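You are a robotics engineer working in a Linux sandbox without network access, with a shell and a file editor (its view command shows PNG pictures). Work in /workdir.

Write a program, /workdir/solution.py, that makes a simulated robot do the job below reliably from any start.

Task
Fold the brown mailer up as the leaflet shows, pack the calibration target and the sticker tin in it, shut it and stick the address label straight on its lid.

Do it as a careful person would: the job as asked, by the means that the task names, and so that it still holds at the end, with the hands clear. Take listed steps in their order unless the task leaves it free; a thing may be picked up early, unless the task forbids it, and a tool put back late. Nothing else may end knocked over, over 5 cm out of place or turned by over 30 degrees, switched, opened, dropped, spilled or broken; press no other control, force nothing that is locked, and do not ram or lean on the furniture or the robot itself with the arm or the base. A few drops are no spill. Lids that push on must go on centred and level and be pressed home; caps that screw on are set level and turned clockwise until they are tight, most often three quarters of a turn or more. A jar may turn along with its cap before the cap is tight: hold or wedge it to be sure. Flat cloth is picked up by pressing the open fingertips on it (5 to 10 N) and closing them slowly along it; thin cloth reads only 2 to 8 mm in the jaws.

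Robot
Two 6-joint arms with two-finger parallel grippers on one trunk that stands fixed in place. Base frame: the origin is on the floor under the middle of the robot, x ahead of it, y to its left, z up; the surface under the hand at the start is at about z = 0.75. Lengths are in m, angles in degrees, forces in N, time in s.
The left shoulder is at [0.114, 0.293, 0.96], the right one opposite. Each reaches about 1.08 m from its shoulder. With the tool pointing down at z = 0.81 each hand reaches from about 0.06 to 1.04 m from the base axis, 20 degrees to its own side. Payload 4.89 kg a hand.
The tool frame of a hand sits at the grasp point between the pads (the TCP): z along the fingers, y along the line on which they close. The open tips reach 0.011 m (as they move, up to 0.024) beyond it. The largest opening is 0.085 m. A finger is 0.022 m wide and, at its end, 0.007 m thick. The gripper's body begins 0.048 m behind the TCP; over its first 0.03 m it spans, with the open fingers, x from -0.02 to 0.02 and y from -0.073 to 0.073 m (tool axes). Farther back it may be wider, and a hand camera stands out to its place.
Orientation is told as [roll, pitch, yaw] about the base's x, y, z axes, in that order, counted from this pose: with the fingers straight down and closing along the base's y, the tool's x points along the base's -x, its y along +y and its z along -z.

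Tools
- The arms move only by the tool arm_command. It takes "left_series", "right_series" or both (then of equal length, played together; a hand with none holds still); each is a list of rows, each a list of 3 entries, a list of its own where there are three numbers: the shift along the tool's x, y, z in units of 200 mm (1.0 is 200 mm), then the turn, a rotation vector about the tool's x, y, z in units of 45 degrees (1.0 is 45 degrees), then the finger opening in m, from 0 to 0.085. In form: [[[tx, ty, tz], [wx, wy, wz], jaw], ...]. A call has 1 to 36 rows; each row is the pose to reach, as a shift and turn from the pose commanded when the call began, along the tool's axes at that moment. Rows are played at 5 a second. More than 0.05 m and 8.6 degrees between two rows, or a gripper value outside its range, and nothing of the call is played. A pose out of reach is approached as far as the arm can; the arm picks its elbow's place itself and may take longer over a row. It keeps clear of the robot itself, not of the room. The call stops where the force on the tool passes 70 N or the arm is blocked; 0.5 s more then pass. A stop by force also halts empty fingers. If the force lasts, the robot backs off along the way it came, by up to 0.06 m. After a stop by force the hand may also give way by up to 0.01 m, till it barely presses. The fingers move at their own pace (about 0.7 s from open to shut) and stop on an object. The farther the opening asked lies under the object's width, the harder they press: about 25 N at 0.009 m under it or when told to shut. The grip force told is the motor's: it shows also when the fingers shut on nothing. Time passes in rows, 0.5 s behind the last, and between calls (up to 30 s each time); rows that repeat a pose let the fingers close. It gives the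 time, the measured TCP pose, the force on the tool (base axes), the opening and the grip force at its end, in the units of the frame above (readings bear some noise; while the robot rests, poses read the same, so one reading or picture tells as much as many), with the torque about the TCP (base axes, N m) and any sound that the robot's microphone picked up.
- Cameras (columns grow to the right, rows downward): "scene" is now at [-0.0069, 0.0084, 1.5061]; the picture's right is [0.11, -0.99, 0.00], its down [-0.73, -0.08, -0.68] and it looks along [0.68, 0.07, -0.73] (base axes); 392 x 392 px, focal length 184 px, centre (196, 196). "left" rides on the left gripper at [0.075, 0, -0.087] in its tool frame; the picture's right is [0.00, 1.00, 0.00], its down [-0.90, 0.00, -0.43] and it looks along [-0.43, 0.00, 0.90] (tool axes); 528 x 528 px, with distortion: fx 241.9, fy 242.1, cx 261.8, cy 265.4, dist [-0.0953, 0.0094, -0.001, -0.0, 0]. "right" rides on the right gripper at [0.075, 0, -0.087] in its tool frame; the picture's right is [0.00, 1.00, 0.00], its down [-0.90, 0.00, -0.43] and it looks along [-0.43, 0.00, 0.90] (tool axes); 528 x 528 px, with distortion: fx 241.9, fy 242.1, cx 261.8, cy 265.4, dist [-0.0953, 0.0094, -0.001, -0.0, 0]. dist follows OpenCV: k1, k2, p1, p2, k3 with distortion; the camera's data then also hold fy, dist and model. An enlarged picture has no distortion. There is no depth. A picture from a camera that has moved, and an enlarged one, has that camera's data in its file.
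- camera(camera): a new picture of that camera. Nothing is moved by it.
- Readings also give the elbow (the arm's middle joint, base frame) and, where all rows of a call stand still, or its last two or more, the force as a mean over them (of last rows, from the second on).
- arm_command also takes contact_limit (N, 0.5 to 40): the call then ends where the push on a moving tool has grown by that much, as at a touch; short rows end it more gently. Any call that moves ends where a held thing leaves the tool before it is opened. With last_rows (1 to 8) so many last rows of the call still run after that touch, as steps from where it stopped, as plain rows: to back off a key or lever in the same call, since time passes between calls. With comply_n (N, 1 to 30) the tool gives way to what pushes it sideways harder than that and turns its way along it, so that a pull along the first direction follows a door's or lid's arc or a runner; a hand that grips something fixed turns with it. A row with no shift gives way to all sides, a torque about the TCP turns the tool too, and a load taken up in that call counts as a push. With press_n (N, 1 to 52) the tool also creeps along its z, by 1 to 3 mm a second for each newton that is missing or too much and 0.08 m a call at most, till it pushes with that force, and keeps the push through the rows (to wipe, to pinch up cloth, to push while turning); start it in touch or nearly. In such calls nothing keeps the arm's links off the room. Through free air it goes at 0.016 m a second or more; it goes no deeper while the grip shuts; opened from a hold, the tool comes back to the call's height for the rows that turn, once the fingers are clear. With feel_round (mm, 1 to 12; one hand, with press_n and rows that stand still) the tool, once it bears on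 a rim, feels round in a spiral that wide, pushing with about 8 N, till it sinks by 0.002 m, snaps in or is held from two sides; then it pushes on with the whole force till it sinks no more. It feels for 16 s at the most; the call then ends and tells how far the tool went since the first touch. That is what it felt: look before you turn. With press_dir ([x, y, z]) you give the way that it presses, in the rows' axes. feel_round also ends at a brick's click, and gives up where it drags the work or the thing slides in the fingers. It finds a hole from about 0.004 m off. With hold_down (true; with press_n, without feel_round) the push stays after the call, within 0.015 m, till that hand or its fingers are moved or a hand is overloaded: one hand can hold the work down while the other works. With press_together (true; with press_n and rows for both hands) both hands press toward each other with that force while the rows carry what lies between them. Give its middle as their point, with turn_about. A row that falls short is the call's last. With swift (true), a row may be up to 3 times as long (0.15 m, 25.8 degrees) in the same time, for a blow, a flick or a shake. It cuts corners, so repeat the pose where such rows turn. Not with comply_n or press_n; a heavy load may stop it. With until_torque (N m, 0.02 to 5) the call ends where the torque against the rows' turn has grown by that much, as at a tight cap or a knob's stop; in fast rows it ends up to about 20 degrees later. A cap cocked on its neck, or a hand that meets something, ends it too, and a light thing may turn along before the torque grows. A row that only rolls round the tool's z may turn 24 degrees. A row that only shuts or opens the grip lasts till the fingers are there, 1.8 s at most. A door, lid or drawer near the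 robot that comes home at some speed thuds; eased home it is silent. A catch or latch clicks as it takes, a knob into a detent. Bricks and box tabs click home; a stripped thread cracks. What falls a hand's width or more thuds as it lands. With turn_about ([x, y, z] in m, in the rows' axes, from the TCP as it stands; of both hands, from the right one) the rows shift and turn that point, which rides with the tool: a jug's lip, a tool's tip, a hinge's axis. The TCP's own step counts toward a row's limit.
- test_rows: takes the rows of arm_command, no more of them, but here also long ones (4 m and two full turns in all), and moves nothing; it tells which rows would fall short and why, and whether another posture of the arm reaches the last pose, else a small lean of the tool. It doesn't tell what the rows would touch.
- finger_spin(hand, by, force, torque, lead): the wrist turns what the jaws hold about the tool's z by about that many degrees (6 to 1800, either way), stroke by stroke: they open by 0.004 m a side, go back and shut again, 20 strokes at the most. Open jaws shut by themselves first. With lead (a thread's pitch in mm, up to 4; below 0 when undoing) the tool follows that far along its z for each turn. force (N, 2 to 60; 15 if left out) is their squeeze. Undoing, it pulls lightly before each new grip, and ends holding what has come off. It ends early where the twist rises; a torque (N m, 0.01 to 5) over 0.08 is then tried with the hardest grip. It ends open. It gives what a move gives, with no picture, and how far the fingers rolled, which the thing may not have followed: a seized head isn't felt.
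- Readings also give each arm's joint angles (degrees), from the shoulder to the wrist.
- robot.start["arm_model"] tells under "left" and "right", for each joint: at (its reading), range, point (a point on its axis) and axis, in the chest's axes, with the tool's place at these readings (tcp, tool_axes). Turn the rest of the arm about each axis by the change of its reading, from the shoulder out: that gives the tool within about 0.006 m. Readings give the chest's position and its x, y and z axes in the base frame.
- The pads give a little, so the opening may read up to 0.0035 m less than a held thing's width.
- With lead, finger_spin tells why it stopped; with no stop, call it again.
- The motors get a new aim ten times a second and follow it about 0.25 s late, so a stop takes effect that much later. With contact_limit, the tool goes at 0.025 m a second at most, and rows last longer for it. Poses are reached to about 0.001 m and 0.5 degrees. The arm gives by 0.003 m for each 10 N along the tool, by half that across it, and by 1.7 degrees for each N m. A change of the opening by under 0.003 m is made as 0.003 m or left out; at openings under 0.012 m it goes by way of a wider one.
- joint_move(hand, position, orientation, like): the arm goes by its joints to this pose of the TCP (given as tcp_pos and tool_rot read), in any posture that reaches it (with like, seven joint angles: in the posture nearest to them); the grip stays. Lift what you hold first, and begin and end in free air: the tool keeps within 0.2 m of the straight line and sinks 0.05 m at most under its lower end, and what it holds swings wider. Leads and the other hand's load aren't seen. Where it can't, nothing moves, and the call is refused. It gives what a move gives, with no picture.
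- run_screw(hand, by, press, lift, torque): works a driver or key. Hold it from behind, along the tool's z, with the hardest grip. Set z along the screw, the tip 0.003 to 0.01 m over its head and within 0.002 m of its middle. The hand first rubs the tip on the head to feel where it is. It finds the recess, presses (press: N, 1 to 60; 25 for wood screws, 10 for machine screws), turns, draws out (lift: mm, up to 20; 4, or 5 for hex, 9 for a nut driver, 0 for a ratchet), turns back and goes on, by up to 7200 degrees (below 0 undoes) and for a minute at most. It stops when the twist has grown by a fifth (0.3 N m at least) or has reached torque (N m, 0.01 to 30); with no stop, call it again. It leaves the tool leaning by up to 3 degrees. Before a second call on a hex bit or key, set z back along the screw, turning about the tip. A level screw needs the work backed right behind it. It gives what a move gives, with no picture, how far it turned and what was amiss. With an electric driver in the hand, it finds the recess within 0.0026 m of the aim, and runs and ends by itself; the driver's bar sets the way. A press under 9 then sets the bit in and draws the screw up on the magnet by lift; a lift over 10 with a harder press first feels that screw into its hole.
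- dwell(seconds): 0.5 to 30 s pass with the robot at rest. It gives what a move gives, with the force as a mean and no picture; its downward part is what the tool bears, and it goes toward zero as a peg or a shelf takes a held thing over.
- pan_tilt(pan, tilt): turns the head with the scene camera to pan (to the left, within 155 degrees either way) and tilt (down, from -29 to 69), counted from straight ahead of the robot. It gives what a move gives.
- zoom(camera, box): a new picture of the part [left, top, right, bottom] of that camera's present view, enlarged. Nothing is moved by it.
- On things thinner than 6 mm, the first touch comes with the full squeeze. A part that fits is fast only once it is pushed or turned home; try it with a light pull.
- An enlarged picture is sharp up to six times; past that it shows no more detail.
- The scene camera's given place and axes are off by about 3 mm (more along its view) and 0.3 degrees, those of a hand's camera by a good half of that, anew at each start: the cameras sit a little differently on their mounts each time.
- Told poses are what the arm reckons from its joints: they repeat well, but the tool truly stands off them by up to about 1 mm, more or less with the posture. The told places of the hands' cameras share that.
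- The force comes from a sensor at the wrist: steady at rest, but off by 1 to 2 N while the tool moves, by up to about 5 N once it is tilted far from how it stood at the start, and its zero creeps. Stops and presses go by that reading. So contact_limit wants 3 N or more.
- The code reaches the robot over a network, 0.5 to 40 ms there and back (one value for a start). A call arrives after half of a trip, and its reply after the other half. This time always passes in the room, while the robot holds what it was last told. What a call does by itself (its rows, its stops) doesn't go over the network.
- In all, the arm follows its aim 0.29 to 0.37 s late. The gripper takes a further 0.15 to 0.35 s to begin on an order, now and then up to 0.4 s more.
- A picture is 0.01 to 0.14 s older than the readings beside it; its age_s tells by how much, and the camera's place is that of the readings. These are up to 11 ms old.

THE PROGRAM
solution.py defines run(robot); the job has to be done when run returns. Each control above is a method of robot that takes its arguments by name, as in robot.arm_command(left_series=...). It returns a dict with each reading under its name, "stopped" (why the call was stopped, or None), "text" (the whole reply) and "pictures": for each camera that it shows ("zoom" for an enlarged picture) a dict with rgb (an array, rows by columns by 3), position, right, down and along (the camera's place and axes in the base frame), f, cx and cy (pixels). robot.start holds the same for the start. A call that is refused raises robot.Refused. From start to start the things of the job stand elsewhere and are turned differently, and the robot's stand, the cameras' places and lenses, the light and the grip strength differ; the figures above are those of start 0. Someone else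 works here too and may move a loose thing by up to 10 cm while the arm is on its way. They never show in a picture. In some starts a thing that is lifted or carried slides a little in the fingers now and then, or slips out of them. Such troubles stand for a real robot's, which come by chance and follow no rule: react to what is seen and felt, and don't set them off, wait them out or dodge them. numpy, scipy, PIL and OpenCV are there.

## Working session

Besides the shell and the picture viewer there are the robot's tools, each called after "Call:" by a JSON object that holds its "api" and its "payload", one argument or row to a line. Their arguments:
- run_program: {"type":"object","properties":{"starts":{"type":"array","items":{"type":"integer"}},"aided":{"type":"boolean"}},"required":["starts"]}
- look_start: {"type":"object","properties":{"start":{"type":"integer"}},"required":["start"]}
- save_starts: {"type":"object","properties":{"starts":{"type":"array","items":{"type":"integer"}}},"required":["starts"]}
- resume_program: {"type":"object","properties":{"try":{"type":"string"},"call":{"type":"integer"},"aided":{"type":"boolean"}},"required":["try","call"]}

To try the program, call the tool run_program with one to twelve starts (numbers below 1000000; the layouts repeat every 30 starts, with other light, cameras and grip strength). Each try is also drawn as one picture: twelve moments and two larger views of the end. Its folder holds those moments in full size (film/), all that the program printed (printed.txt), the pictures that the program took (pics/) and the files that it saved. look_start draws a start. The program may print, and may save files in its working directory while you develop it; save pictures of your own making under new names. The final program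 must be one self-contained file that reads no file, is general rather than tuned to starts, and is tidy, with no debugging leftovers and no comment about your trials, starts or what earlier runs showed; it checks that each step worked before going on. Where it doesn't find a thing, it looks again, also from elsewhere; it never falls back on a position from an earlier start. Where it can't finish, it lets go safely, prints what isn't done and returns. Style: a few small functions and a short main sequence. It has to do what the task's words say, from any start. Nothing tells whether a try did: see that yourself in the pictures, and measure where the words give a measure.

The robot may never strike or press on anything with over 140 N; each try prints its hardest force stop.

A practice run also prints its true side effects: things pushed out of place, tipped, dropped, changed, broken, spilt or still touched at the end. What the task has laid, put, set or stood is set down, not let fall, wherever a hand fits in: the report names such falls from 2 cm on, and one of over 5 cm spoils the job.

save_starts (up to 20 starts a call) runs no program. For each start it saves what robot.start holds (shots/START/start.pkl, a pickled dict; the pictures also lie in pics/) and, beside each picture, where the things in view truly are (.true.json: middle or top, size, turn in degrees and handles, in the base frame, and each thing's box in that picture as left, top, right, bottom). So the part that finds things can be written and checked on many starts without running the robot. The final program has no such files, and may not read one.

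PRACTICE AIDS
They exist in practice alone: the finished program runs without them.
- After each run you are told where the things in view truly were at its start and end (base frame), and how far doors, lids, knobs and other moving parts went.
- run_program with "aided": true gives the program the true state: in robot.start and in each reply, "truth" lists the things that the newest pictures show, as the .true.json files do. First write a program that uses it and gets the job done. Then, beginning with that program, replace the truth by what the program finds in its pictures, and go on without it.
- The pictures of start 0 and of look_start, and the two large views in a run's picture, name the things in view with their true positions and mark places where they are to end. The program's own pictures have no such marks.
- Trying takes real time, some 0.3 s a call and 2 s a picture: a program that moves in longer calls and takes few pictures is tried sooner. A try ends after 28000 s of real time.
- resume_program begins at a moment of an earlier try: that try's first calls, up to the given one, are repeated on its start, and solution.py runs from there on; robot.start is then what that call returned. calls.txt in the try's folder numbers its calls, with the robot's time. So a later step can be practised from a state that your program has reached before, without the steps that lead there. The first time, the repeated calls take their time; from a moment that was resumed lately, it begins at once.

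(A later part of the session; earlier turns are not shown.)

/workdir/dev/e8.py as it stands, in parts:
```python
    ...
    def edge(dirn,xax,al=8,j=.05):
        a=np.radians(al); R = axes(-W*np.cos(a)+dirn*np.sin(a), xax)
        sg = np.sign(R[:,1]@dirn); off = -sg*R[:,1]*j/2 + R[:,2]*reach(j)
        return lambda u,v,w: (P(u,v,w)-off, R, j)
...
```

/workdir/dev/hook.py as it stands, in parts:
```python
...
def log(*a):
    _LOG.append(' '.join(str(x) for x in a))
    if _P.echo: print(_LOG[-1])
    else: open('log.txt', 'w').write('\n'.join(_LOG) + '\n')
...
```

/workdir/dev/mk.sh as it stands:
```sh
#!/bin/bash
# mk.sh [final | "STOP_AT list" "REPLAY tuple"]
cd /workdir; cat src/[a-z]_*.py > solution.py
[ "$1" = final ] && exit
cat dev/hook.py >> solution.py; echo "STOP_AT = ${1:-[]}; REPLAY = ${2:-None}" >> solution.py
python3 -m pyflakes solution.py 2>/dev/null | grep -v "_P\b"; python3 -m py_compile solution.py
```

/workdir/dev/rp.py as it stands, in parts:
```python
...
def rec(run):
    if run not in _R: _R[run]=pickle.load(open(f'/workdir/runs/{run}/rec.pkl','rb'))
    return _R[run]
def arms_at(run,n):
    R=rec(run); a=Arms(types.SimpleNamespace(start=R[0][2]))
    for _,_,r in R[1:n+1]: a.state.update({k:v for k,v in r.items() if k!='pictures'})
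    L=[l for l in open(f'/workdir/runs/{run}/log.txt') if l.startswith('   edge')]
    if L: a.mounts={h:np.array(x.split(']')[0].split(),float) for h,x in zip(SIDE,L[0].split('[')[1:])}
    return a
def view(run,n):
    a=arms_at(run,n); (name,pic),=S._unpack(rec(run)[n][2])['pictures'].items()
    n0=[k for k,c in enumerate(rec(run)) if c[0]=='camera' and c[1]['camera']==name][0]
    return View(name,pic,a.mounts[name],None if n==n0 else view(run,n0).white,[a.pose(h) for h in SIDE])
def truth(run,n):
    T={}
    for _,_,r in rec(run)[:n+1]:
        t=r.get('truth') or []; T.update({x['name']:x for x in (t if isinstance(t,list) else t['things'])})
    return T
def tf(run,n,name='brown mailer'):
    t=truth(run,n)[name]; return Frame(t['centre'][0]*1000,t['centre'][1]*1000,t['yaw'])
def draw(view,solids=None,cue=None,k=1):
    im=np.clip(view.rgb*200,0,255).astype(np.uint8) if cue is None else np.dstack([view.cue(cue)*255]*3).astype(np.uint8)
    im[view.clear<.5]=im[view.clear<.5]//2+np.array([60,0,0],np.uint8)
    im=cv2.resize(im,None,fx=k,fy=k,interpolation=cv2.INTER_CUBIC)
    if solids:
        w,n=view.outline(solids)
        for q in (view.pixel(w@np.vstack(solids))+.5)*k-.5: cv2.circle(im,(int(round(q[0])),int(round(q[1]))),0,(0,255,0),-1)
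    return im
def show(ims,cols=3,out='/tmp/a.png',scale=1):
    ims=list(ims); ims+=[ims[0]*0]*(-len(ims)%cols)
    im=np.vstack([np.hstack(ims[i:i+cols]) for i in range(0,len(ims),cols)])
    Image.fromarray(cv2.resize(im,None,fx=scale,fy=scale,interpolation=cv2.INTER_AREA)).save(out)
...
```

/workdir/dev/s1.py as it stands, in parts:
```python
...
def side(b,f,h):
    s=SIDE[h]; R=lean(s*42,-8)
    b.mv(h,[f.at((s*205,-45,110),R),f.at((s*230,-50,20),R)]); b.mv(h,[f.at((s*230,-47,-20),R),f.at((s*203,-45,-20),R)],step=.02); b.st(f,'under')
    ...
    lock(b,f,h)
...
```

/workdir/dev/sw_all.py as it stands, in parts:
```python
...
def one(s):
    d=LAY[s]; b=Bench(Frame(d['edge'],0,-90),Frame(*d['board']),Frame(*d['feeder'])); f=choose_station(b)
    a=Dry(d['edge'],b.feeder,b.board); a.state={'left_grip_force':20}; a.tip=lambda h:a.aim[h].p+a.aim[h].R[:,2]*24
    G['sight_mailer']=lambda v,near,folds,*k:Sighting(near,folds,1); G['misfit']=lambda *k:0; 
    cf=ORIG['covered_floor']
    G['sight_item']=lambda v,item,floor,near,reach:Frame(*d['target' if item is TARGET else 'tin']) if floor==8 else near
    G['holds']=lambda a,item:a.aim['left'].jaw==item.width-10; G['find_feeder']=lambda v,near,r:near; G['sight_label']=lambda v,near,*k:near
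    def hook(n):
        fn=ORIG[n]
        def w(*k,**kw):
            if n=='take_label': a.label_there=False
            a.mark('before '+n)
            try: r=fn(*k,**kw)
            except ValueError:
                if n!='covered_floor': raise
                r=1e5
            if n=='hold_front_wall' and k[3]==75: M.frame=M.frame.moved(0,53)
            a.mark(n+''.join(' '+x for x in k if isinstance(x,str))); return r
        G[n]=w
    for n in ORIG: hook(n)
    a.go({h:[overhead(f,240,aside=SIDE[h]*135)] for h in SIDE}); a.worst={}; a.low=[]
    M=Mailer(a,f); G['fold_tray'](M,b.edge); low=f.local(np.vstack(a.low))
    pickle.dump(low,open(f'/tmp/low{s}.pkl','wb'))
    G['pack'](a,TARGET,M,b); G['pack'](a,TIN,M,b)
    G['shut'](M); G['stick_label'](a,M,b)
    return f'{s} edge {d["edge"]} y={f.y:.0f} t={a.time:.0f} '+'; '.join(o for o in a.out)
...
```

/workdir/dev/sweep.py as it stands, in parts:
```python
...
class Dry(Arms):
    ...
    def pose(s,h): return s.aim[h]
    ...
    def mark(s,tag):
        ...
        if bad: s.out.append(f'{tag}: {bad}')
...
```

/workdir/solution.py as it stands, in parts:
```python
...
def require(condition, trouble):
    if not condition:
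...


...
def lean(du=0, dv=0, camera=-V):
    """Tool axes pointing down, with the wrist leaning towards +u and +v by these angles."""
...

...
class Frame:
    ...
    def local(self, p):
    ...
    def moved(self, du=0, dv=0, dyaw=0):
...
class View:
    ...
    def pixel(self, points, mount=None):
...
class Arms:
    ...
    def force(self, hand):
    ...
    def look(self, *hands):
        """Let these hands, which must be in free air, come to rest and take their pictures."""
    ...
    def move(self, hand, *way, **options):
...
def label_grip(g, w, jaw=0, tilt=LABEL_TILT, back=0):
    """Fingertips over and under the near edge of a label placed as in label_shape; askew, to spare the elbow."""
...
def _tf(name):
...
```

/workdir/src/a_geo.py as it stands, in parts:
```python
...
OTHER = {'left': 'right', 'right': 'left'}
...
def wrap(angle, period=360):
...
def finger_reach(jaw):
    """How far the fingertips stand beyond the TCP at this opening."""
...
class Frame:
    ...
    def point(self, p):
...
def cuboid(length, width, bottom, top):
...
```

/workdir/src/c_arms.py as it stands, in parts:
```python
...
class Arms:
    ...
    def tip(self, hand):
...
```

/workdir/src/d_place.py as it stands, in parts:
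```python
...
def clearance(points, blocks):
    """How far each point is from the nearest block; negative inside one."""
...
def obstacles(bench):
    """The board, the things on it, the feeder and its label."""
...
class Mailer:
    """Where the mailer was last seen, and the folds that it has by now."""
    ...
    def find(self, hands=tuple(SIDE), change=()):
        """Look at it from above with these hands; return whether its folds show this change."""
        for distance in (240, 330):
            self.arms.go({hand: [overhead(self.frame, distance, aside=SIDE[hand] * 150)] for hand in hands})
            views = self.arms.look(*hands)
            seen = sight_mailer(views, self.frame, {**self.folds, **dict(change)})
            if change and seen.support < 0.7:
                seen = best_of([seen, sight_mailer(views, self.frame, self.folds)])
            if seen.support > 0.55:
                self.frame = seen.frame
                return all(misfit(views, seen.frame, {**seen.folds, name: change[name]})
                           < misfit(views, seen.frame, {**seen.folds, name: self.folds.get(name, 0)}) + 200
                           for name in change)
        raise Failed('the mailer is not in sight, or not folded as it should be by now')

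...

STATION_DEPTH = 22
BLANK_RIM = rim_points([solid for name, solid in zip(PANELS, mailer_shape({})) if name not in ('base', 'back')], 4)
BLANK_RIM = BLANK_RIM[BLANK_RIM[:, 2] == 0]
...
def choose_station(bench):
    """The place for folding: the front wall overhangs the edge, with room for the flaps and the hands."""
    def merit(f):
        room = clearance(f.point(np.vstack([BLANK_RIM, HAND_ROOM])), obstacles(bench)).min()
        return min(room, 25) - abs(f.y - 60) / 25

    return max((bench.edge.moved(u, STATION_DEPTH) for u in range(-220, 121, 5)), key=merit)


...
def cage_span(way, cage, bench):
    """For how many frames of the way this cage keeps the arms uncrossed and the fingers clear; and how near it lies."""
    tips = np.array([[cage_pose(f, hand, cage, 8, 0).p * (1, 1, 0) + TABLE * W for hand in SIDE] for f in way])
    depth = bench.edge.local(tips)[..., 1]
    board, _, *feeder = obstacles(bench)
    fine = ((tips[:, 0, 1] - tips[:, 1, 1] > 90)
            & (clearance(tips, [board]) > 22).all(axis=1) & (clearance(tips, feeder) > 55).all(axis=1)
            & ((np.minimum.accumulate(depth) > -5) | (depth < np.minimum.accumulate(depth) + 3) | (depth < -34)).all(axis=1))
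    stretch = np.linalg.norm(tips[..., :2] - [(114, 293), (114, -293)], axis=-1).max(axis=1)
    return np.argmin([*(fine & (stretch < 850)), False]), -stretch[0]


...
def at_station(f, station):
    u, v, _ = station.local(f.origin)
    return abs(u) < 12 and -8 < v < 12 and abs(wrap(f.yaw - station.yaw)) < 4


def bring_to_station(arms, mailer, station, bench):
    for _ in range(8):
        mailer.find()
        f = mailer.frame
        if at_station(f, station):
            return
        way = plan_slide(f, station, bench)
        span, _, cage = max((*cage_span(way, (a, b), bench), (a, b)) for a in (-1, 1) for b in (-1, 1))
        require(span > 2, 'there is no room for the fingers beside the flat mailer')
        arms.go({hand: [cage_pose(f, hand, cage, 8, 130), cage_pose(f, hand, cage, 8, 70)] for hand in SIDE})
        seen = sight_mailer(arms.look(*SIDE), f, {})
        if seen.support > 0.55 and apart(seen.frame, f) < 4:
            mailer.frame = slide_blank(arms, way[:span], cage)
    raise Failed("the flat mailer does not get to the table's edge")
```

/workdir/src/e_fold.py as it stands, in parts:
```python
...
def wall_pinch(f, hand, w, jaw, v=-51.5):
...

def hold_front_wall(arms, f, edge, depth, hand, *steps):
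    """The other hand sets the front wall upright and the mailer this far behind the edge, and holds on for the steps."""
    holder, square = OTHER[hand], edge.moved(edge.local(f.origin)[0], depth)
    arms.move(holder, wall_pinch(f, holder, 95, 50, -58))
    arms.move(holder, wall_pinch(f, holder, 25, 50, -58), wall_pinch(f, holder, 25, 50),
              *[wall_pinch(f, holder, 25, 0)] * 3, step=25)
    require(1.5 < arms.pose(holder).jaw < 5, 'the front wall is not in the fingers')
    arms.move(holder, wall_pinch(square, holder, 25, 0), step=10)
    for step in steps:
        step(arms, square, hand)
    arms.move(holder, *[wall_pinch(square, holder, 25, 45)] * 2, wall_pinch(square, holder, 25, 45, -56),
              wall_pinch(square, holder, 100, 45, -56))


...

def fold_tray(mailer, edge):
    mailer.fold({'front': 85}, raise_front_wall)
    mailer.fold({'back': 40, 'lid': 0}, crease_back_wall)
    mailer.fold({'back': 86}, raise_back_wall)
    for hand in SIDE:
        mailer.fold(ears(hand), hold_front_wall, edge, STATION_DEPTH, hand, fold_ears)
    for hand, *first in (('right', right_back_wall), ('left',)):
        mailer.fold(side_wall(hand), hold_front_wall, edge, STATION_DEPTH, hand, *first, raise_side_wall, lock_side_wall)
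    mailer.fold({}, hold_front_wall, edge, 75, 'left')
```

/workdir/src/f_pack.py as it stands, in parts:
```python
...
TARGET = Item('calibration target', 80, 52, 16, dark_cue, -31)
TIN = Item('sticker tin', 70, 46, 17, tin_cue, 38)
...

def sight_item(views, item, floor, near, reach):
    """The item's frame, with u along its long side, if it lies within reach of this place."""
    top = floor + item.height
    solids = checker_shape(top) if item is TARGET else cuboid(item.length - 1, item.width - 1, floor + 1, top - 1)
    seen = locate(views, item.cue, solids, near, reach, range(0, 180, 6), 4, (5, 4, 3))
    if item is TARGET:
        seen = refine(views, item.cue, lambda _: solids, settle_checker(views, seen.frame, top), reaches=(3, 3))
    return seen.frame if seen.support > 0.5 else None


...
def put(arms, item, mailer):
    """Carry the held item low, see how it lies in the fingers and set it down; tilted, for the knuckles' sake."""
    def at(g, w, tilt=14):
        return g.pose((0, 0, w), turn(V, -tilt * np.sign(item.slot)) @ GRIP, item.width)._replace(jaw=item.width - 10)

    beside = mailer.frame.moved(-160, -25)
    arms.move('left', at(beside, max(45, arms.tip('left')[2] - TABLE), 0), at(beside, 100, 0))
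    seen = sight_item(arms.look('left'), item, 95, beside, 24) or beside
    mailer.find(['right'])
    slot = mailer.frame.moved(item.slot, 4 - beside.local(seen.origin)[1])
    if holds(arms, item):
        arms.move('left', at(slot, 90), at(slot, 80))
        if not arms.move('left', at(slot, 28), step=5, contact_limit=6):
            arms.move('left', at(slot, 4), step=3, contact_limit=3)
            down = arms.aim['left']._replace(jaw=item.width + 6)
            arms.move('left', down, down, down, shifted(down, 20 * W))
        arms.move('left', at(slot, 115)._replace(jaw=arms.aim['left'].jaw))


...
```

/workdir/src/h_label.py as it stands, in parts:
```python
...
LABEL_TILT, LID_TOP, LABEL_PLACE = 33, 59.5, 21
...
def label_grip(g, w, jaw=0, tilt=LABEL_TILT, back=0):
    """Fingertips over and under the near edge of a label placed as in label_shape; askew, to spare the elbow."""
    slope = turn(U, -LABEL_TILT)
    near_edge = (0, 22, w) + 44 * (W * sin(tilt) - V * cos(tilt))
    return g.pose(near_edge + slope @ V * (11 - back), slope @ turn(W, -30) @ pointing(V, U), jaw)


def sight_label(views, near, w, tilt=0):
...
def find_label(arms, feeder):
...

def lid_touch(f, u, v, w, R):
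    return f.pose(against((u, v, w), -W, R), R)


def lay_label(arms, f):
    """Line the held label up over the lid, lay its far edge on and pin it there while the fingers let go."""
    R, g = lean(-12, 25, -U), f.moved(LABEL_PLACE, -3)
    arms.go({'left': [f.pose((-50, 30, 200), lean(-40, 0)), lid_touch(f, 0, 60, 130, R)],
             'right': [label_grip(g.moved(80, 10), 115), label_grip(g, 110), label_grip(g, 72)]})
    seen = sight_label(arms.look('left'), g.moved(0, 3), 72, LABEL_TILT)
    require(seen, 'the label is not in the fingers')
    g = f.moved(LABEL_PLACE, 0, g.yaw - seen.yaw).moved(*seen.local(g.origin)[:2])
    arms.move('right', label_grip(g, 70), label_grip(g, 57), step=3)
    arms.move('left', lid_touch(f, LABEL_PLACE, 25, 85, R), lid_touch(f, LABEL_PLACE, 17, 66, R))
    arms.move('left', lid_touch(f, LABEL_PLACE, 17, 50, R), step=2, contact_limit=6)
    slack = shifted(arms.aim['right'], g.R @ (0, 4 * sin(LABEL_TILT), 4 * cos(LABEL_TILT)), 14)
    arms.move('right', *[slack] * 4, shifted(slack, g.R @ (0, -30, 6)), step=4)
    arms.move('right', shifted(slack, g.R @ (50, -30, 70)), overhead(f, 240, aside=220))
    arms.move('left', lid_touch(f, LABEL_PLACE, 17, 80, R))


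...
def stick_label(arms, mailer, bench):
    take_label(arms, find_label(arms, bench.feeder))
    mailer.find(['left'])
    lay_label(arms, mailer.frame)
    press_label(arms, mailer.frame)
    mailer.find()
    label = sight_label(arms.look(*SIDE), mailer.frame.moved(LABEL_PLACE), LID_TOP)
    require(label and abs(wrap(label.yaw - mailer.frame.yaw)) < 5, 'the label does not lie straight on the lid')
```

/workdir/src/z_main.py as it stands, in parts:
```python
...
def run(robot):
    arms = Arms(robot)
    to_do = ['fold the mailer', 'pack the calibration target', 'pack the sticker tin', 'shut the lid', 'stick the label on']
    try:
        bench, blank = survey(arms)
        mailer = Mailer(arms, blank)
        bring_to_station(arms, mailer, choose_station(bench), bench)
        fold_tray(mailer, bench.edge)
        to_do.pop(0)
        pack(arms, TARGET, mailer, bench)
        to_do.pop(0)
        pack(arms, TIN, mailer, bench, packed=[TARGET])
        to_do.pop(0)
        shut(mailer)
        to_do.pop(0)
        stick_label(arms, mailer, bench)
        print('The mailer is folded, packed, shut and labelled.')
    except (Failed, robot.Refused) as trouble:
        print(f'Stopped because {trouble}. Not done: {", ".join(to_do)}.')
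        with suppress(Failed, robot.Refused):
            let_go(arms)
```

```bash
cd /workdir && cat > /tmp/t4.py <<'E'
import sys; sys.path.insert(0,'/workdir/dev')
from rp import *
ims=[]
for run in ('046_start10','046_start11'):
  R=rec(run)
  for l in open(f'/workdir/runs/{run}/log.txt'):
    if ' put ' not in l: continue
    n0=int(l.split()[0][1:]); item=TARGET if 'target' in l else TIN
    n=next(k for k in range(n0+1,n0+9) if R[k][0]=='camera'); v=view(run,n); A=arms_at(run,n); T=truth(run,n)[item.name]
    P=A.pose('left'); tip=P.p+P.R[:,2]*finger_reach(item.width)
    print(run,n,item.name,np.array(T['centre'])*1000-tip,tip[2]-750,T['tilt'],T.get('foot_top_z'))
    g=tf(run,n,item.name); fl=T['centre'][2]*1000-750-item.height/2
    ims.append(draw(v,[g.point(s) for s in cuboid(item.length,item.width,fl,fl+item.height)])[130:460,100:430])
    if run[-2:]=='11' and n==222:
        for k in range(n0,n+1): print(k,truth(run,k)[item.name]['centre'],truth(run,k)[item.name]['tilt'],arms_at(run,k).tip('left'),[x for x in R[k][2]['text'].split('\n') if 'heard' in x])
show(ims,3)
E
python3 /tmp/t4.py
```

```text
046_start10 172 calibration target [0.3 0.6 3.3] 100.70585925824071 0 [0.846, 0.862]
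046_start10 196 sticker tin [-0.7  1.1  3.1] 99.90037659878135 0 [0.844, 0.862]
046_start11 197 calibration target [2.8 0.9 3. ] 100.02041443261032 0 [0.845, 0.861]
046_start11 222 sticker tin [ 76.9  66.7 -92. ] 99.99262576691979 0 [0.75, 0.767]
218 [0.627, 0.41, 0.791] 0 [627.4 409.  787.7] []
219 [0.513, 0.311, 0.758] 0 [442.  247.7 791.8] []
220 [0.513, 0.311, 0.758] 0 [436.3 244.4 848.7] []
221 [0.513, 0.311, 0.758] 0 [436.4 244.3 848.6] []
222 [0.513, 0.311, 0.758] 0 [436.4 244.3 848.6] []
046_start11 241 sticker tin [0.4 0.6 3.4] 99.62400915451963 0 [0.844, 0.861]
```

View /tmp/a.png

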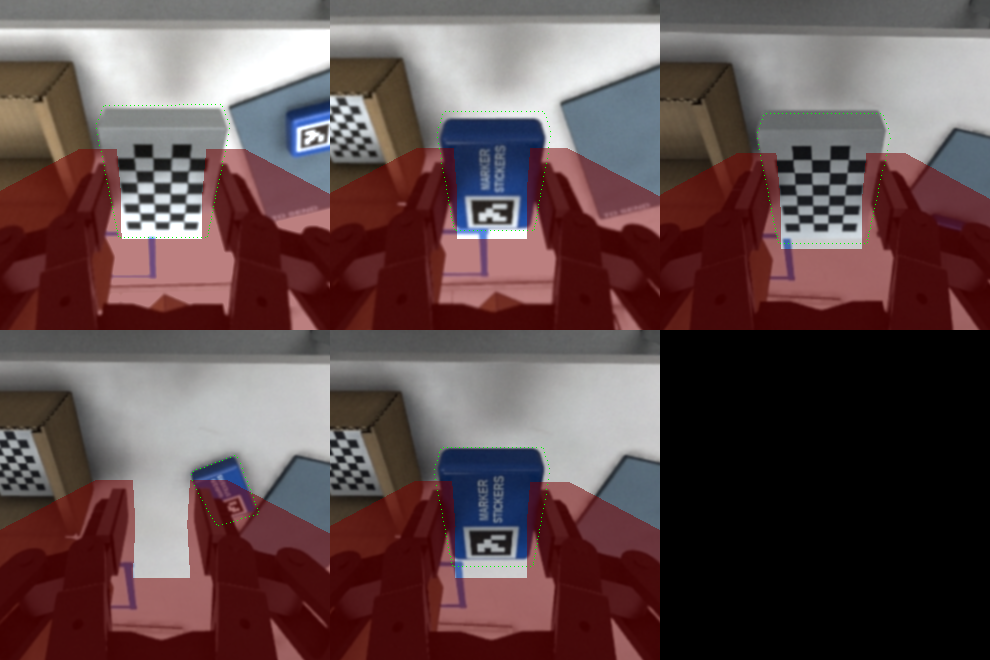

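```bash
cd /workdir && cp solution.py keep/dev046.py && dev/mk.sh "[]" "('046_start11',298)" && cat >> solution.py <<'E'

def take_label(arms, g):
    t = _tf('address label'); ims = []
    arms.move('left', t.pose((-150, 50, 230), lean(-30, 0, -U)), t.pose((-140, 50, 150), lean(-45, 10, -U)))
    def snap(tag):
        v, = arms.look('left'); c = v.pixel(t.point((0, -10, 85)))
        z = arms.robot.zoom(camera='left', box=[int(c[0] - 45), int(c[1] - 45), int(c[0] + 45), int(c[1] + 45)])['pictures']['zoom']['rgb']
        ims.append(cv2.resize(np.ascontiguousarray(z[::-1, ::-1, ::-1]), (300, 300), interpolation=cv2.INTER_AREA))
        T = _P.truth['address label']
        log(tag, np.round(t.local(arms.tip('right')), 1), arms.pose('right').jaw, np.round(arms.force('right') @ t.R), np.round(t.local(np.array(T['centre']) * 1000), 1), T['tilt'], T['foot_top_z'])
    arms.move('right', label_grip(g, 150, 24, 0, 10), label_grip(g, 75.4, 24, 0, 30))
    arms.move('right', label_grip(g, 75.4, 24, 0), *[label_grip(g, 75.4, 12, 0)] * 3, step=10); snap('flat')
    for tilt in (6, 12, 18, 25, 33):
        arms.move('right', label_grip(g, 75.4, 12, tilt)); snap(tilt)
    arms.move('right', *[label_grip(g, 75.4)] * 4); snap('shut')
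    arms.move('right', label_grip(g, 85), step=2); snap('up')
    cv2.imwrite('side.png', np.vstack([np.hstack(ims[:4]), np.hstack(ims[4:])]))
    raise _Stop
E
```

```text
(no output)
```

Call:
{"api": "resume_program", "payload": {
  "try": "046_start11",
  "call": 298,
  "aided": true
}}

```text
start 11: the program ran to its end; ended at 588 s after 34 calls; force stops 0; side effects: pk label is still touched; picture: runs/047_start11/film.png
truly, at the start (base frame, m): brown mailer middle [0.554, 0.001, 0.751], turned -53.0 degrees; calibration target middle [0.544, 0.431, 0.766], turned -99.0 degrees; brown mailer inside top [0.557, 0.003, 0.753], turned -53.0 degrees; sticker tin middle [0.628, 0.41, 0.766], turned -111.0 degrees; address label middle [0.486, -0.265, 0.825], turned -80.0 degrees; kitting board middle [0.581, 0.422, 0.754], turned -104.0 degrees; brown mailer right front ear middle [0.555, -0.133, 0.751], turned to -0.0 degrees (shut 90.0, open 0.0); brown mailer right outer wall middle [0.624, -0.093, 0.751], turned to -0.0 degrees (shut 90.0, open 0.0); brown mailer front wall middle [0.49, -0.047, 0.751], turned to 0.0 degrees (shut 90.0, open 0.0); label feeder middle [0.546, -0.254, 0.787], turned -80.0 degrees; brown mailer right wall top middle [0.644, -0.119, 0.751], turned to -0.0 degrees (shut 90.0, open 0.0); brown mailer right inner wall middle [0.663, -0.144, 0.751], turned to -0.0 degrees (shut 90.0, open 0.0); brown mailer right back ear middle [0.681, -0.037, 0.751], turned to 0.0 degrees (shut 90.0, open 0.0); brown mailer back wall middle [0.618, 0.049, 0.751], turned to -0.0 degrees (shut 90.0, open 0.0); table scale tare button middle [0.694, 0.72, 0.769], slid to -0.0 (shut 0.0, open 0.002); brown mailer left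 front ear middle [0.426, 0.039, 0.751], turned to -0.0 degrees (shut 90.0, open 0.0)
truly, at the end (base frame, m): address label middle [0.492, -0.264, 0.845], turned -81.0 degrees; label feeder middle [0.546, -0.254, 0.787], turned -80.0 degrees; brown mailer right wall top middle [0.46, -0.001, 0.81], turned to 84.6 degrees (shut 90.0, open 0.0); brown mailer lid middle [0.458, 0.084, 0.807], turned to 91.5 degrees (shut 90.0, open 0.0); brown mailer front wall middle [0.405, 0.083, 0.78], turned to 89.3 degrees (shut 90.0, open 0.0); brown mailer left wall top middle [0.455, 0.169, 0.81], turned to 84.5 degrees (shut 90.0, open 0.0); grey lead middle [0.576, -0.594, 0.761]; grey plug middle [0.478, -0.618, 0.765], turned -90.0 degrees; yellow plug middle [0.477, -0.664, 0.765], turned -90.0 degrees
truly, parts that move: brown mailer right front ear turns from 90 (shut) to 0 (open) degrees: -0 at the start, -9 to 113.7 on the way, 89.4 at the end; brown mailer right outer wall turns from 90 (shut) to 0 (open) degrees: -0 at the start, -0 to 90.4 on the way, 89.5 at the end; brown mailer front wall turns from 90 (shut) to 0 (open) degrees: 0 at the start, 0 to 139.1 on the way, 89.3 at the end; brown mailer right wall top turns from 90 (shut) to 0 (open) degrees: -0 at the start, -0.9 to 97.9 on the way, 84.6 at the end; brown mailer right inner wall turns from 90 (shut) to 0 (open) degrees: -0 at the start, -0 to 110.3 on the way, 94.6 at the end; brown mailer right back ear turns from 90 (shut) to 0 (open) degrees: 0 at the start, -47.7 to 116.6 on the way, 89.5 at the end; brown mailer back wall turns from 90 (shut) to 0 (open) degrees: -0 at the start, -0 to 153.5 on the way, 91.2 at the end; table scale tare button slides from 0 (shut) to 2 (open) mm: -0 at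 the start, -0 to -0 on the way, -0 at the end
```

```bash
cd /workdir && tail -10 runs/047_start11/log.txt | cut -c1-150
```

```text
flat [ -1.3 -12.8  72.3] 13.100000000000001 [ 0.  6. 11.] [ 0.  0. 75.] 0 [0.825, 0.826]
6 [ -1.4 -14.   73.4] 12.200000000000001 [0. 1. 1.] [ 0.  0. 75.] 0 [0.825, 0.826]
12 [ -1.4 -13.1  78.1] 12.200000000000001 [1. 1. 1.] [ 0.  0. 76.] 0 [0.825, 0.827]
18 [ -1.2 -12.   82.4] 12.200000000000001 [1. 1. 0.] [ 0.  0. 78.] 0 [0.825, 0.831]
25 [-0.9 -9.8 87.4] 12.200000000000001 [0. 1. 1.] [ 0.3  2.  81. ] 10 [0.825, 0.837]
33 [-0.9 -6.7 93. ] 12.200000000000001 [0. 1. 1.] [-0.1  5.1 83. ] 19 [0.825, 0.842]
shut [-1.  -6.9 93. ] 0.3 [1. 1. 1.] [ 0.2  7.1 86. ] 27 [0.825, 0.847]
up [ -1.   -7.1 102.6] 0.3 [1. 1. 1.] [ 0.1  6.1 95. ] 29 [0.833, 0.856]
dev stop
end #332 588s real 91s cpu 25s | Rfe89 Rout90 front89 Rtop85 Rin95 Rbe90 back91 Lfe89 Lwing97 tuck88 lid92 Lbe90 Lout90 Ltop84 Lin95 Rwing94
```

View /workdir/runs/047_start11/side.png

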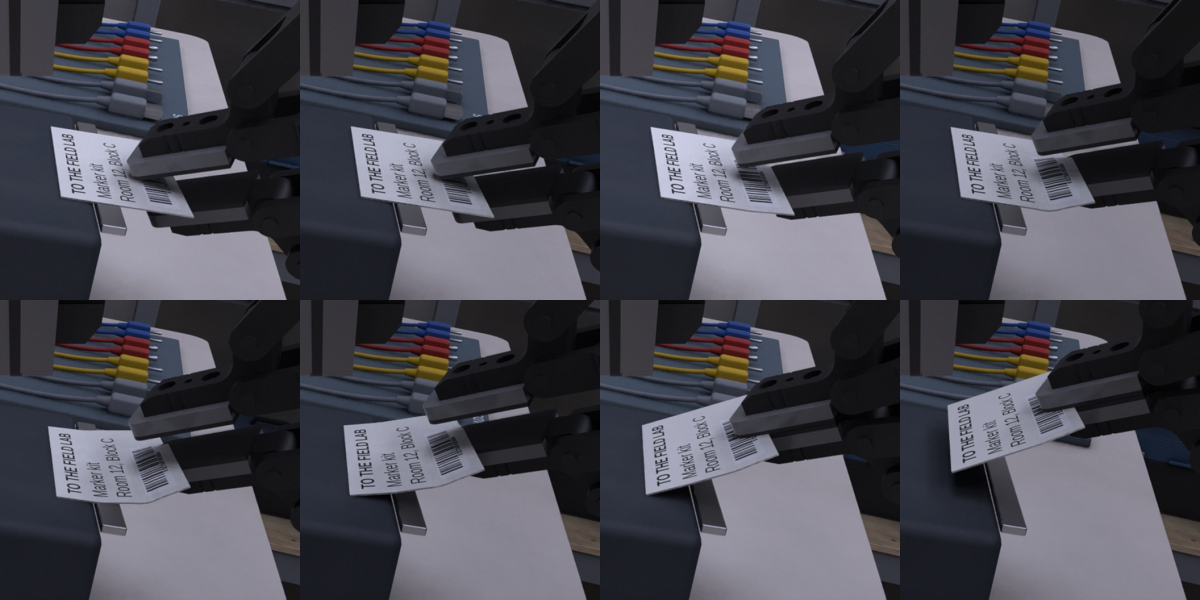

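```bash
cd /workdir && python3 - <<'E'
def sub(fn, old, new):
    s=open(fn).read(); assert s.count(old)==1,(fn,old,s.count(old)); open(fn,'w').write(s.replace(old,new))
def between(fn, a, b, new):
    s=open(fn).read(); i=s.index(a); j=s.index(b,i) if b else len(s); open(fn,'w').write(s[:i]+new+s[j:])
sub('src/h_label.py','(11 - back)','(12 - back)')
between('src/h_label.py','def take_label(','def lid_touch','''def take_label(arms, g):
    """Pinch the label's overhanging edge and peel it off the feeder."""
    arms.move('right', label_grip(g, 150, 24, 8, 10), label_grip(g, 75.4, 24, 8, 30))
    arms.move('right', label_grip(g, 75.4, 24, 8), *[label_grip(g, 75.4, 12, 10)] * 3,
              *[label_grip(g, 75.4, 0, 14)] * 4, step=10)
    arms.move('right', *[label_grip(g, 75.4, 0, tilt) for tilt in range(17, 33, 3)], label_grip(g, 85), step=2)
    arms.move('right', label_grip(g, 115), step=5)
    require(label_in_fingers(arms), 'the label is not in the fingers')


def label_in_fingers(arms):
    return 0.1 < arms.pose('right').jaw < 2


''')
E
cat > /tmp/exp_label.py <<'E'

_tl = take_label
def take_label(arms, g):
    t = _tf('address label'); ims = []
    g = t.moved(*OFF[:2]); g.origin = g.origin + W * OFF[2]
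    arms.move('left', t.pose((-150, 50, 230), lean(-30, 0, -U)), t.pose((-140, 50, 150), lean(-45, 10, -U)))
    mv = arms.move
    def move(*a, **k):
        mv(*a, **k)
        v, = arms.look('left'); c = v.pixel(t.point((0, -10, 92)))
        z = arms.robot.zoom(camera='left', box=[int(c[0] - 45), int(c[1] - 45), int(c[0] + 45), int(c[1] + 45)])['pictures']['zoom']['rgb']
        ims.append(cv2.resize(np.ascontiguousarray(z[::-1, ::-1, ::-1]), (300, 300), interpolation=cv2.INTER_AREA))
        T = _P.truth['address label']
        log(np.round(t.local(arms.tip('right')), 1), arms.pose('right').jaw, np.round(arms.force('right') @ t.R), np.round(t.local(np.array(T['centre']) * 1000), 1), T['tilt'], T['yaw'], T['foot_top_z'])
        cv2.imwrite('side.png', np.hstack(ims))
    arms.move = move
    _tl(arms, g)
    raise _Stop
E
dev/mk.sh "[]" "('046_start11',298)"; (cat /tmp/exp_label.py; echo "OFF=(0,-3.5,0)") >> solution.py
```

```text
(no output)
```

Call:
{"api": "resume_program", "payload": {
  "try": "046_start11",
  "call": 298,
  "aided": true
}}

```text
start 11: the program ran to its end; ended at 586 s after 17 calls; force stops 0; side effects: pk label is still touched; picture: runs/048_start11/film.png
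truly, at the start (base frame, m): brown mailer middle [0.554, 0.001, 0.751], turned -53.0 degrees; calibration target middle [0.544, 0.431, 0.766], turned -99.0 degrees; brown mailer inside top [0.557, 0.003, 0.753], turned -53.0 degrees; sticker tin middle [0.628, 0.41, 0.766], turned -111.0 degrees; address label middle [0.486, -0.265, 0.825], turned -80.0 degrees; kitting board middle [0.581, 0.422, 0.754], turned -104.0 degrees; brown mailer right front ear middle [0.555, -0.133, 0.751], turned to -0.0 degrees (shut 90.0, open 0.0); brown mailer right outer wall middle [0.624, -0.093, 0.751], turned to -0.0 degrees (shut 90.0, open 0.0); brown mailer front wall middle [0.49, -0.047, 0.751], turned to 0.0 degrees (shut 90.0, open 0.0); label feeder middle [0.546, -0.254, 0.787], turned -80.0 degrees; brown mailer right wall top middle [0.644, -0.119, 0.751], turned to -0.0 degrees (shut 90.0, open 0.0); brown mailer right inner wall middle [0.663, -0.144, 0.751], turned to -0.0 degrees (shut 90.0, open 0.0); brown mailer right back ear middle [0.681, -0.037, 0.751], turned to 0.0 degrees (shut 90.0, open 0.0); brown mailer back wall middle [0.618, 0.049, 0.751], turned to -0.0 degrees (shut 90.0, open 0.0); table scale tare button middle [0.694, 0.72, 0.769], slid to -0.0 (shut 0.0, open 0.002); brown mailer left front ear middle [0.426, 0.039, 0.751], turned to -0.0 degrees (shut 90.0, open 0.0)
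truly, at the end (base frame, m): address label middle [0.491, -0.264, 0.875], turned -81.0 degrees; label feeder middle [0.546, -0.254, 0.787], turned -80.0 degrees; brown mailer right wall top middle [0.46, -0.001, 0.81], turned to 84.6 degrees (shut 90.0, open 0.0); brown mailer lid middle [0.458, 0.084, 0.807], turned to 91.5 degrees (shut 90.0, open 0.0); brown mailer front wall middle [0.405, 0.083, 0.78], turned to 89.3 degrees (shut 90.0, open 0.0); brown mailer left wall top middle [0.455, 0.169, 0.81], turned to 84.5 degrees (shut 90.0, open 0.0); grey plug middle [0.478, -0.57, 0.765], turned -90.0 degrees; grey lead middle [0.576, -0.594, 0.761]; grey plug middle [0.478, -0.618, 0.765], turned -90.0 degrees; yellow plug middle [0.477, -0.664, 0.765], turned -90.0 degrees
truly, parts that move: brown mailer right front ear turns from 90 (shut) to 0 (open) degrees: -0 at the start, -0 to -0 on the way, -0 at the end; brown mailer right outer wall turns from 90 (shut) to 0 (open) degrees: -0 at the start, -0 to 89.5 on the way, 89.5 at the end; brown mailer front wall turns from 90 (shut) to 0 (open) degrees: 0 at the start, 0 to 89.3 on the way, 89.3 at the end; brown mailer right wall top turns from 90 (shut) to 0 (open) degrees: -0 at the start, -0 to 84.6 on the way, 84.6 at the end; brown mailer right inner wall turns from 90 (shut) to 0 (open) degrees: -0 at the start, -0 to 94.6 on the way, 94.6 at the end; brown mailer right back ear turns from 90 (shut) to 0 (open) degrees: 0 at the start, 0 to 0 on the way, 0 at the end; brown mailer back wall turns from 90 (shut) to 0 (open) degrees: -0 at the start, -0 to 91.2 on the way, 91.2 at the end; table scale tare button slides from 0 (shut) to 2 (open) mm: -0 at the start, -0 to -0 on the way, -0 at the end
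```

```bash
cd /workdir && tail -7 runs/048_start11/log.txt | cut -c1-150; dev/mk.sh "[]" "('046_start11',298)"; (cat /tmp/exp_label.py; echo "OFF=(0,3.5,-1)") >> solution.py
```

```text
#299 569s take_label
[ -0.1 -40.7  91.1] 24.0 [0. 2. 1.] [ 0.  0. 75.] 0 -80.0 [0.825, 0.826]
[ -1.1 -13.8  79.3] 0.3 [0. 1. 1.] [ 0.2  1.  79. ] 2 -80.0 [0.824, 0.833]
[ -0.3  -8.6 102.5] 0.3 [0. 1. 1.] [-0.1  5.1 96. ] 23 -81.0 [0.837, 0.856]
[ -0.3  -8.8 132.2] 0.3 [0. 1. 0.] [-1.00e-01  5.10e+00  1.25e+02] 25 -81.0 [0.865, 0.886]
dev stop
end #315 586s real 81s cpu 29s | Rfe89 Rout90 front89 Rtop85 Rin95 Rbe90 back91 Lfe89 Lwing97 tuck88 lid92 Lbe90 Lout90 Ltop84 Lin95 Rwing94
```

Call:
{"api": "resume_program", "payload": {
  "try": "046_start11",
  "call": 298,
  "aided": true
}}

```text
start 11: the program ran to its end; ended at 574 s after 17 calls; force stops 0; side effects: pk label is still touched; picture: runs/049_start11/film.png
truly, at the start (base frame, m): brown mailer middle [0.554, 0.001, 0.751], turned -53.0 degrees; calibration target middle [0.544, 0.431, 0.766], turned -99.0 degrees; brown mailer inside top [0.557, 0.003, 0.753], turned -53.0 degrees; sticker tin middle [0.628, 0.41, 0.766], turned -111.0 degrees; address label middle [0.486, -0.265, 0.825], turned -80.0 degrees; kitting board middle [0.581, 0.422, 0.754], turned -104.0 degrees; brown mailer right front ear middle [0.555, -0.133, 0.751], turned to -0.0 degrees (shut 90.0, open 0.0); brown mailer right outer wall middle [0.624, -0.093, 0.751], turned to -0.0 degrees (shut 90.0, open 0.0); brown mailer front wall middle [0.49, -0.047, 0.751], turned to 0.0 degrees (shut 90.0, open 0.0); label feeder middle [0.546, -0.254, 0.787], turned -80.0 degrees; brown mailer right wall top middle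 [0.644, -0.119, 0.751], turned to -0.0 degrees (shut 90.0, open 0.0); brown mailer right inner wall middle [0.663, -0.144, 0.751], turned to -0.0 degrees (shut 90.0, open 0.0); brown mailer right back ear middle [0.681, -0.037, 0.751], turned to 0.0 degrees (shut 90.0, open 0.0); brown mailer back wall middle [0.618, 0.049, 0.751], turned to -0.0 degrees (shut 90.0, open 0.0); table scale tare button middle [0.694, 0.72, 0.769], slid to -0.0 (shut 0.0, open 0.002); brown mailer left front ear middle [0.426, 0.039, 0.751], turned to -0.0 degrees (shut 90.0, open 0.0)
truly, at the end (base frame, m): address label middle [0.491, -0.264, 0.876], turned -81.0 degrees; label feeder middle [0.546, -0.254, 0.787], turned -80.0 degrees; brown mailer right wall top middle [0.46, -0.001, 0.81], turned to 84.6 degrees (shut 90.0, open 0.0); brown mailer lid middle [0.458, 0.084, 0.807], turned to 91.5 degrees (shut 90.0, open 0.0); brown mailer front wall middle [0.405, 0.083, 0.78], turned to 89.3 degrees (shut 90.0, open 0.0); brown mailer left wall top middle [0.455, 0.169, 0.81], turned to 84.5 degrees (shut 90.0, open 0.0); grey plug middle [0.478, -0.57, 0.765], turned -90.0 degrees; grey lead middle [0.576, -0.594, 0.761]; grey plug middle [0.478, -0.618, 0.765], turned -90.0 degrees; yellow plug middle [0.477, -0.664, 0.765], turned -90.0 degrees
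truly, parts that move: brown mailer right front ear turns from 90 (shut) to 0 (open) degrees: -0 at the start, -0 to -0 on the way, -0 at the end; brown mailer right outer wall turns from 90 (shut) to 0 (open) degrees: -0 at the start, -0 to 89.5 on the way, 89.5 at the end; brown mailer front wall turns from 90 (shut) to 0 (open) degrees: 0 at the start, 0 to 89.3 on the way, 89.3 at the end; brown mailer right wall top turns from 90 (shut) to 0 (open) degrees: -0 at the start, -0 to 84.6 on the way, 84.6 at the end; brown mailer right inner wall turns from 90 (shut) to 0 (open) degrees: -0 at the start, -0 to 94.6 on the way, 94.6 at the end; brown mailer right back ear turns from 90 (shut) to 0 (open) degrees: 0 at the start, 0 to 0 on the way, 0 at the end; brown mailer back wall turns from 90 (shut) to 0 (open) degrees: -0 at the start, -0 to 91.2 on the way, 91.2 at the end; table scale tare button slides from 0 (shut) to 2 (open) mm: -0 at the start, -0 to -0 on the way, -0 at the end
```

```bash
cd /workdir && tail -7 runs/049_start11/log.txt | cut -c1-150; python3 -c "
import cv2,numpy as np
cv2.imwrite('/tmp/a.png',np.vstack([cv2.imread(f'runs/{r}_start11/side.png') for r in ('048','049')]))"
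```

```text
#299 557s take_label
[ -0.4 -33.2  90.2] 24.0 [1. 1. 1.] [ 0.  0. 75.] 0 -80.0 [0.825, 0.826]
[-0.7 -6.7 80.8] 1.3 [0. 2. 9.] [ 0.3  2.  82. ] 20 -80.0 [0.825, 0.84]
[ -0.7  -1.4 101.2] 0.3 [-0.  2.  0.] [-0.1  5.1 97. ] 33 -80.0 [0.834, 0.859]
[ -0.6  -1.2 131. ] 0.3 [1. 1. 1.] [-1.00e-01  5.10e+00  1.26e+02] 33 -81.0 [0.864, 0.889]
dev stop
end #315 574s real 74s cpu 17s | Rfe89 Rout90 front89 Rtop85 Rin95 Rbe90 back91 Lfe89 Lwing97 tuck88 lid92 Lbe90 Lout90 Ltop84 Lin95 Rwing94
```

View /tmp/a.png

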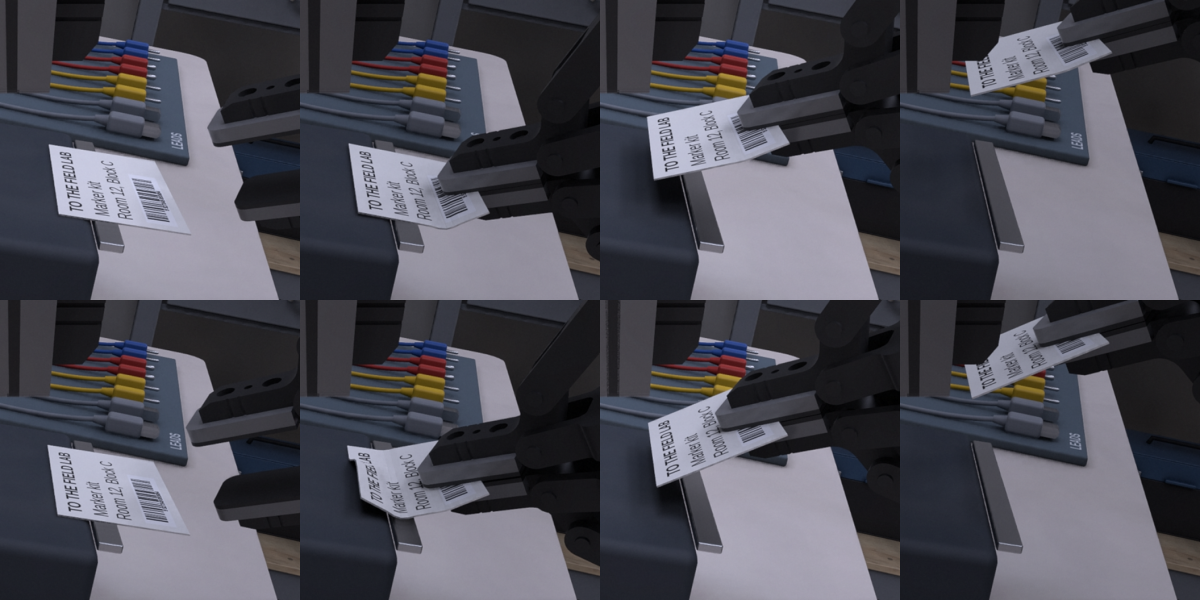

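```bash
cd /workdir && python3 - <<'E'
def sub(fn, old, new):
    s=open(fn).read(); assert s.count(old)==1,(fn,old,s.count(old)); open(fn,'w').write(s.replace(old,new))
def between(fn, a, b, new):
    s=open(fn).read(); i=s.index(a); j=s.index(b,i) if b else len(s); open(fn,'w').write(s[:i]+new+s[j:])
between('src/h_label.py','def take_label(','def lid_touch','''def take_label(arms, g):
    """Pinch the label's overhanging edge and peel it off the feeder; return whether it is in the fingers."""
    arms.move('right', label_grip(g, 150, 24, 9, 10), label_grip(g, 75.4, 24, 9, 30))
    arms.move('right', label_grip(g, 75.4, 24, 9), *[label_grip(g, 75.4, 12, 11)] * 3,
              *[label_grip(g, 75.4, 0, 16)] * 4, step=10)
    arms.move('right', *[label_grip(g, 75.4, 0, tilt) for tilt in range(19, 33, 3)], label_grip(g, 85), step=2)
    arms.move('right', label_grip(g, 115), step=5)
    return arms.pose('right').jaw > 0.1


''')
sub('src/h_label.py',"""    take_label(arms, find_label(arms, bench.feeder))
""","""    require(any(take_label(arms, find_label(arms, bench.feeder)) for _ in range(4)), 'the label stays on the feeder')
""")
sub('src/h_label.py',"""    seen = sight_label(arms.look('left'), g.moved(0, 3), 72, LABEL_TILT)
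    require(seen, 'the label is not in the fingers')
""","""    seen = sight_label(arms.look('left'), g.moved(0, 3), 72, LABEL_TILT) or g.moved(0, 3)
    require(arms.pose('right').jaw > 0.1, 'the label has left the fingers')
""")
sub('src/d_place.py',"abs(u) < 12 and -8 < v < 12 and abs(wrap(f.yaw - station.yaw)) < 4","abs(u) < 15 and -8 < v < 20 and abs(wrap(f.yaw - station.yaw)) < 7")
sub('src/d_place.py',"seen.support > 0.55 and apart","seen.support > 0.4 and apart")
between('src/d_place.py',"    depth = bench.edge.local(tips)","    stretch = ",'''    board, _, *feeder = obstacles(bench)
    fine = ((tips[:, 0, 1] - tips[:, 1, 1] > 90)
            & (clearance(tips, [board]) > 22).all(axis=1) & (clearance(tips, feeder) > 55).all(axis=1))
''')
sub('src/d_place.py',"STATION_DEPTH = 22\n","")
sub('src/d_place.py',"bench.edge.moved(u, STATION_DEPTH)","bench.edge.moved(u, 22)")
between('src/e_fold.py',"def hold_front_wall(","    arms.move(holder, wall_pinch(f, holder, 95",'''def hold_front_wall(arms, f, station, hand, *steps):
    """The other hand sets the front wall upright and the mailer on its station, and holds on during the steps."""
    holder = OTHER[hand]
''')
s=open('src/e_fold.py').read().replace('wall_pinch(square,','wall_pinch(station,').replace('step(arms, square, hand)','step(arms, station, hand)').replace('edge, STATION_DEPTH,','station,').replace("edge, 75, 'left'","station.moved(0, 53), 'left'").replace('def fold_tray(mailer, edge)','def fold_tray(mailer, station)'); open('src/e_fold.py','w').write(s)
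sub('src/z_main.py',"""        mailer = Mailer(arms, blank)
        bring_to_station(arms, mailer, choose_station(bench), bench)
        fold_tray(mailer, bench.edge)
""","""        mailer, station = Mailer(arms, blank), choose_station(bench)
        bring_to_station(arms, mailer, station, bench)
        fold_tray(mailer, station)
""")
sub('src/f_pack.py',"def sight_item(views, item, floor, near, reach):","def sight_item(views, item, floor, near, reach, least=0.5):")
sub('src/f_pack.py',"seen.support > 0.5","seen.support > least")
sub('src/f_pack.py',"item, 95, beside, 24)","item, 95, beside, 24, least=0.35)")
sub('src/f_pack.py',"item.slot, 4 - beside","item.slot, 2 - beside")
sub('dev/sw_all.py',"if n=='hold_front_wall' and k[3]==75: M.frame=M.frame.moved(0,53)","if n=='hold_front_wall': M.frame=k[2]")
sub('dev/sw_all.py',"G['fold_tray'](M,b.edge)","G['fold_tray'](M,f)")
sub('dev/sw_all.py',"lambda v,item,floor,near,reach:","lambda v,item,floor,near,reach,**k:")
sub('dev/sw_all.py',"            a.mark(n+","            if n=='take_label': r=True\n            a.mark(n+")
E
export OMP_NUM_THREADS=1; python3 dev/sw_all.py 10 11 14; dev/mk.sh
```

```text
10 edge 590 y=-60 t=415 fold_ears right: feeder=8(r); pick: board=-12(l); pick: board=-11(l); take_label: feeder=7(r); lay_label: joint=-1(l2) hands=5()
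11 edge 390 y=80 t=416 fold_ears left: joint=-2(l2); raise_side_wall right: joint=0(r2) table=10(r hand); raise_side_wall left: joint=0(l2) table=10(l hand); pick: board=-12(l); pick: board=-11(l); take_label: feeder=7(r); lay_label: hands=5()
14 edge 540 y=185 t=410 pick: board=-12(l); pick: board=-11(l); take_label: feeder=7(r); lay_label: hands=5()
```

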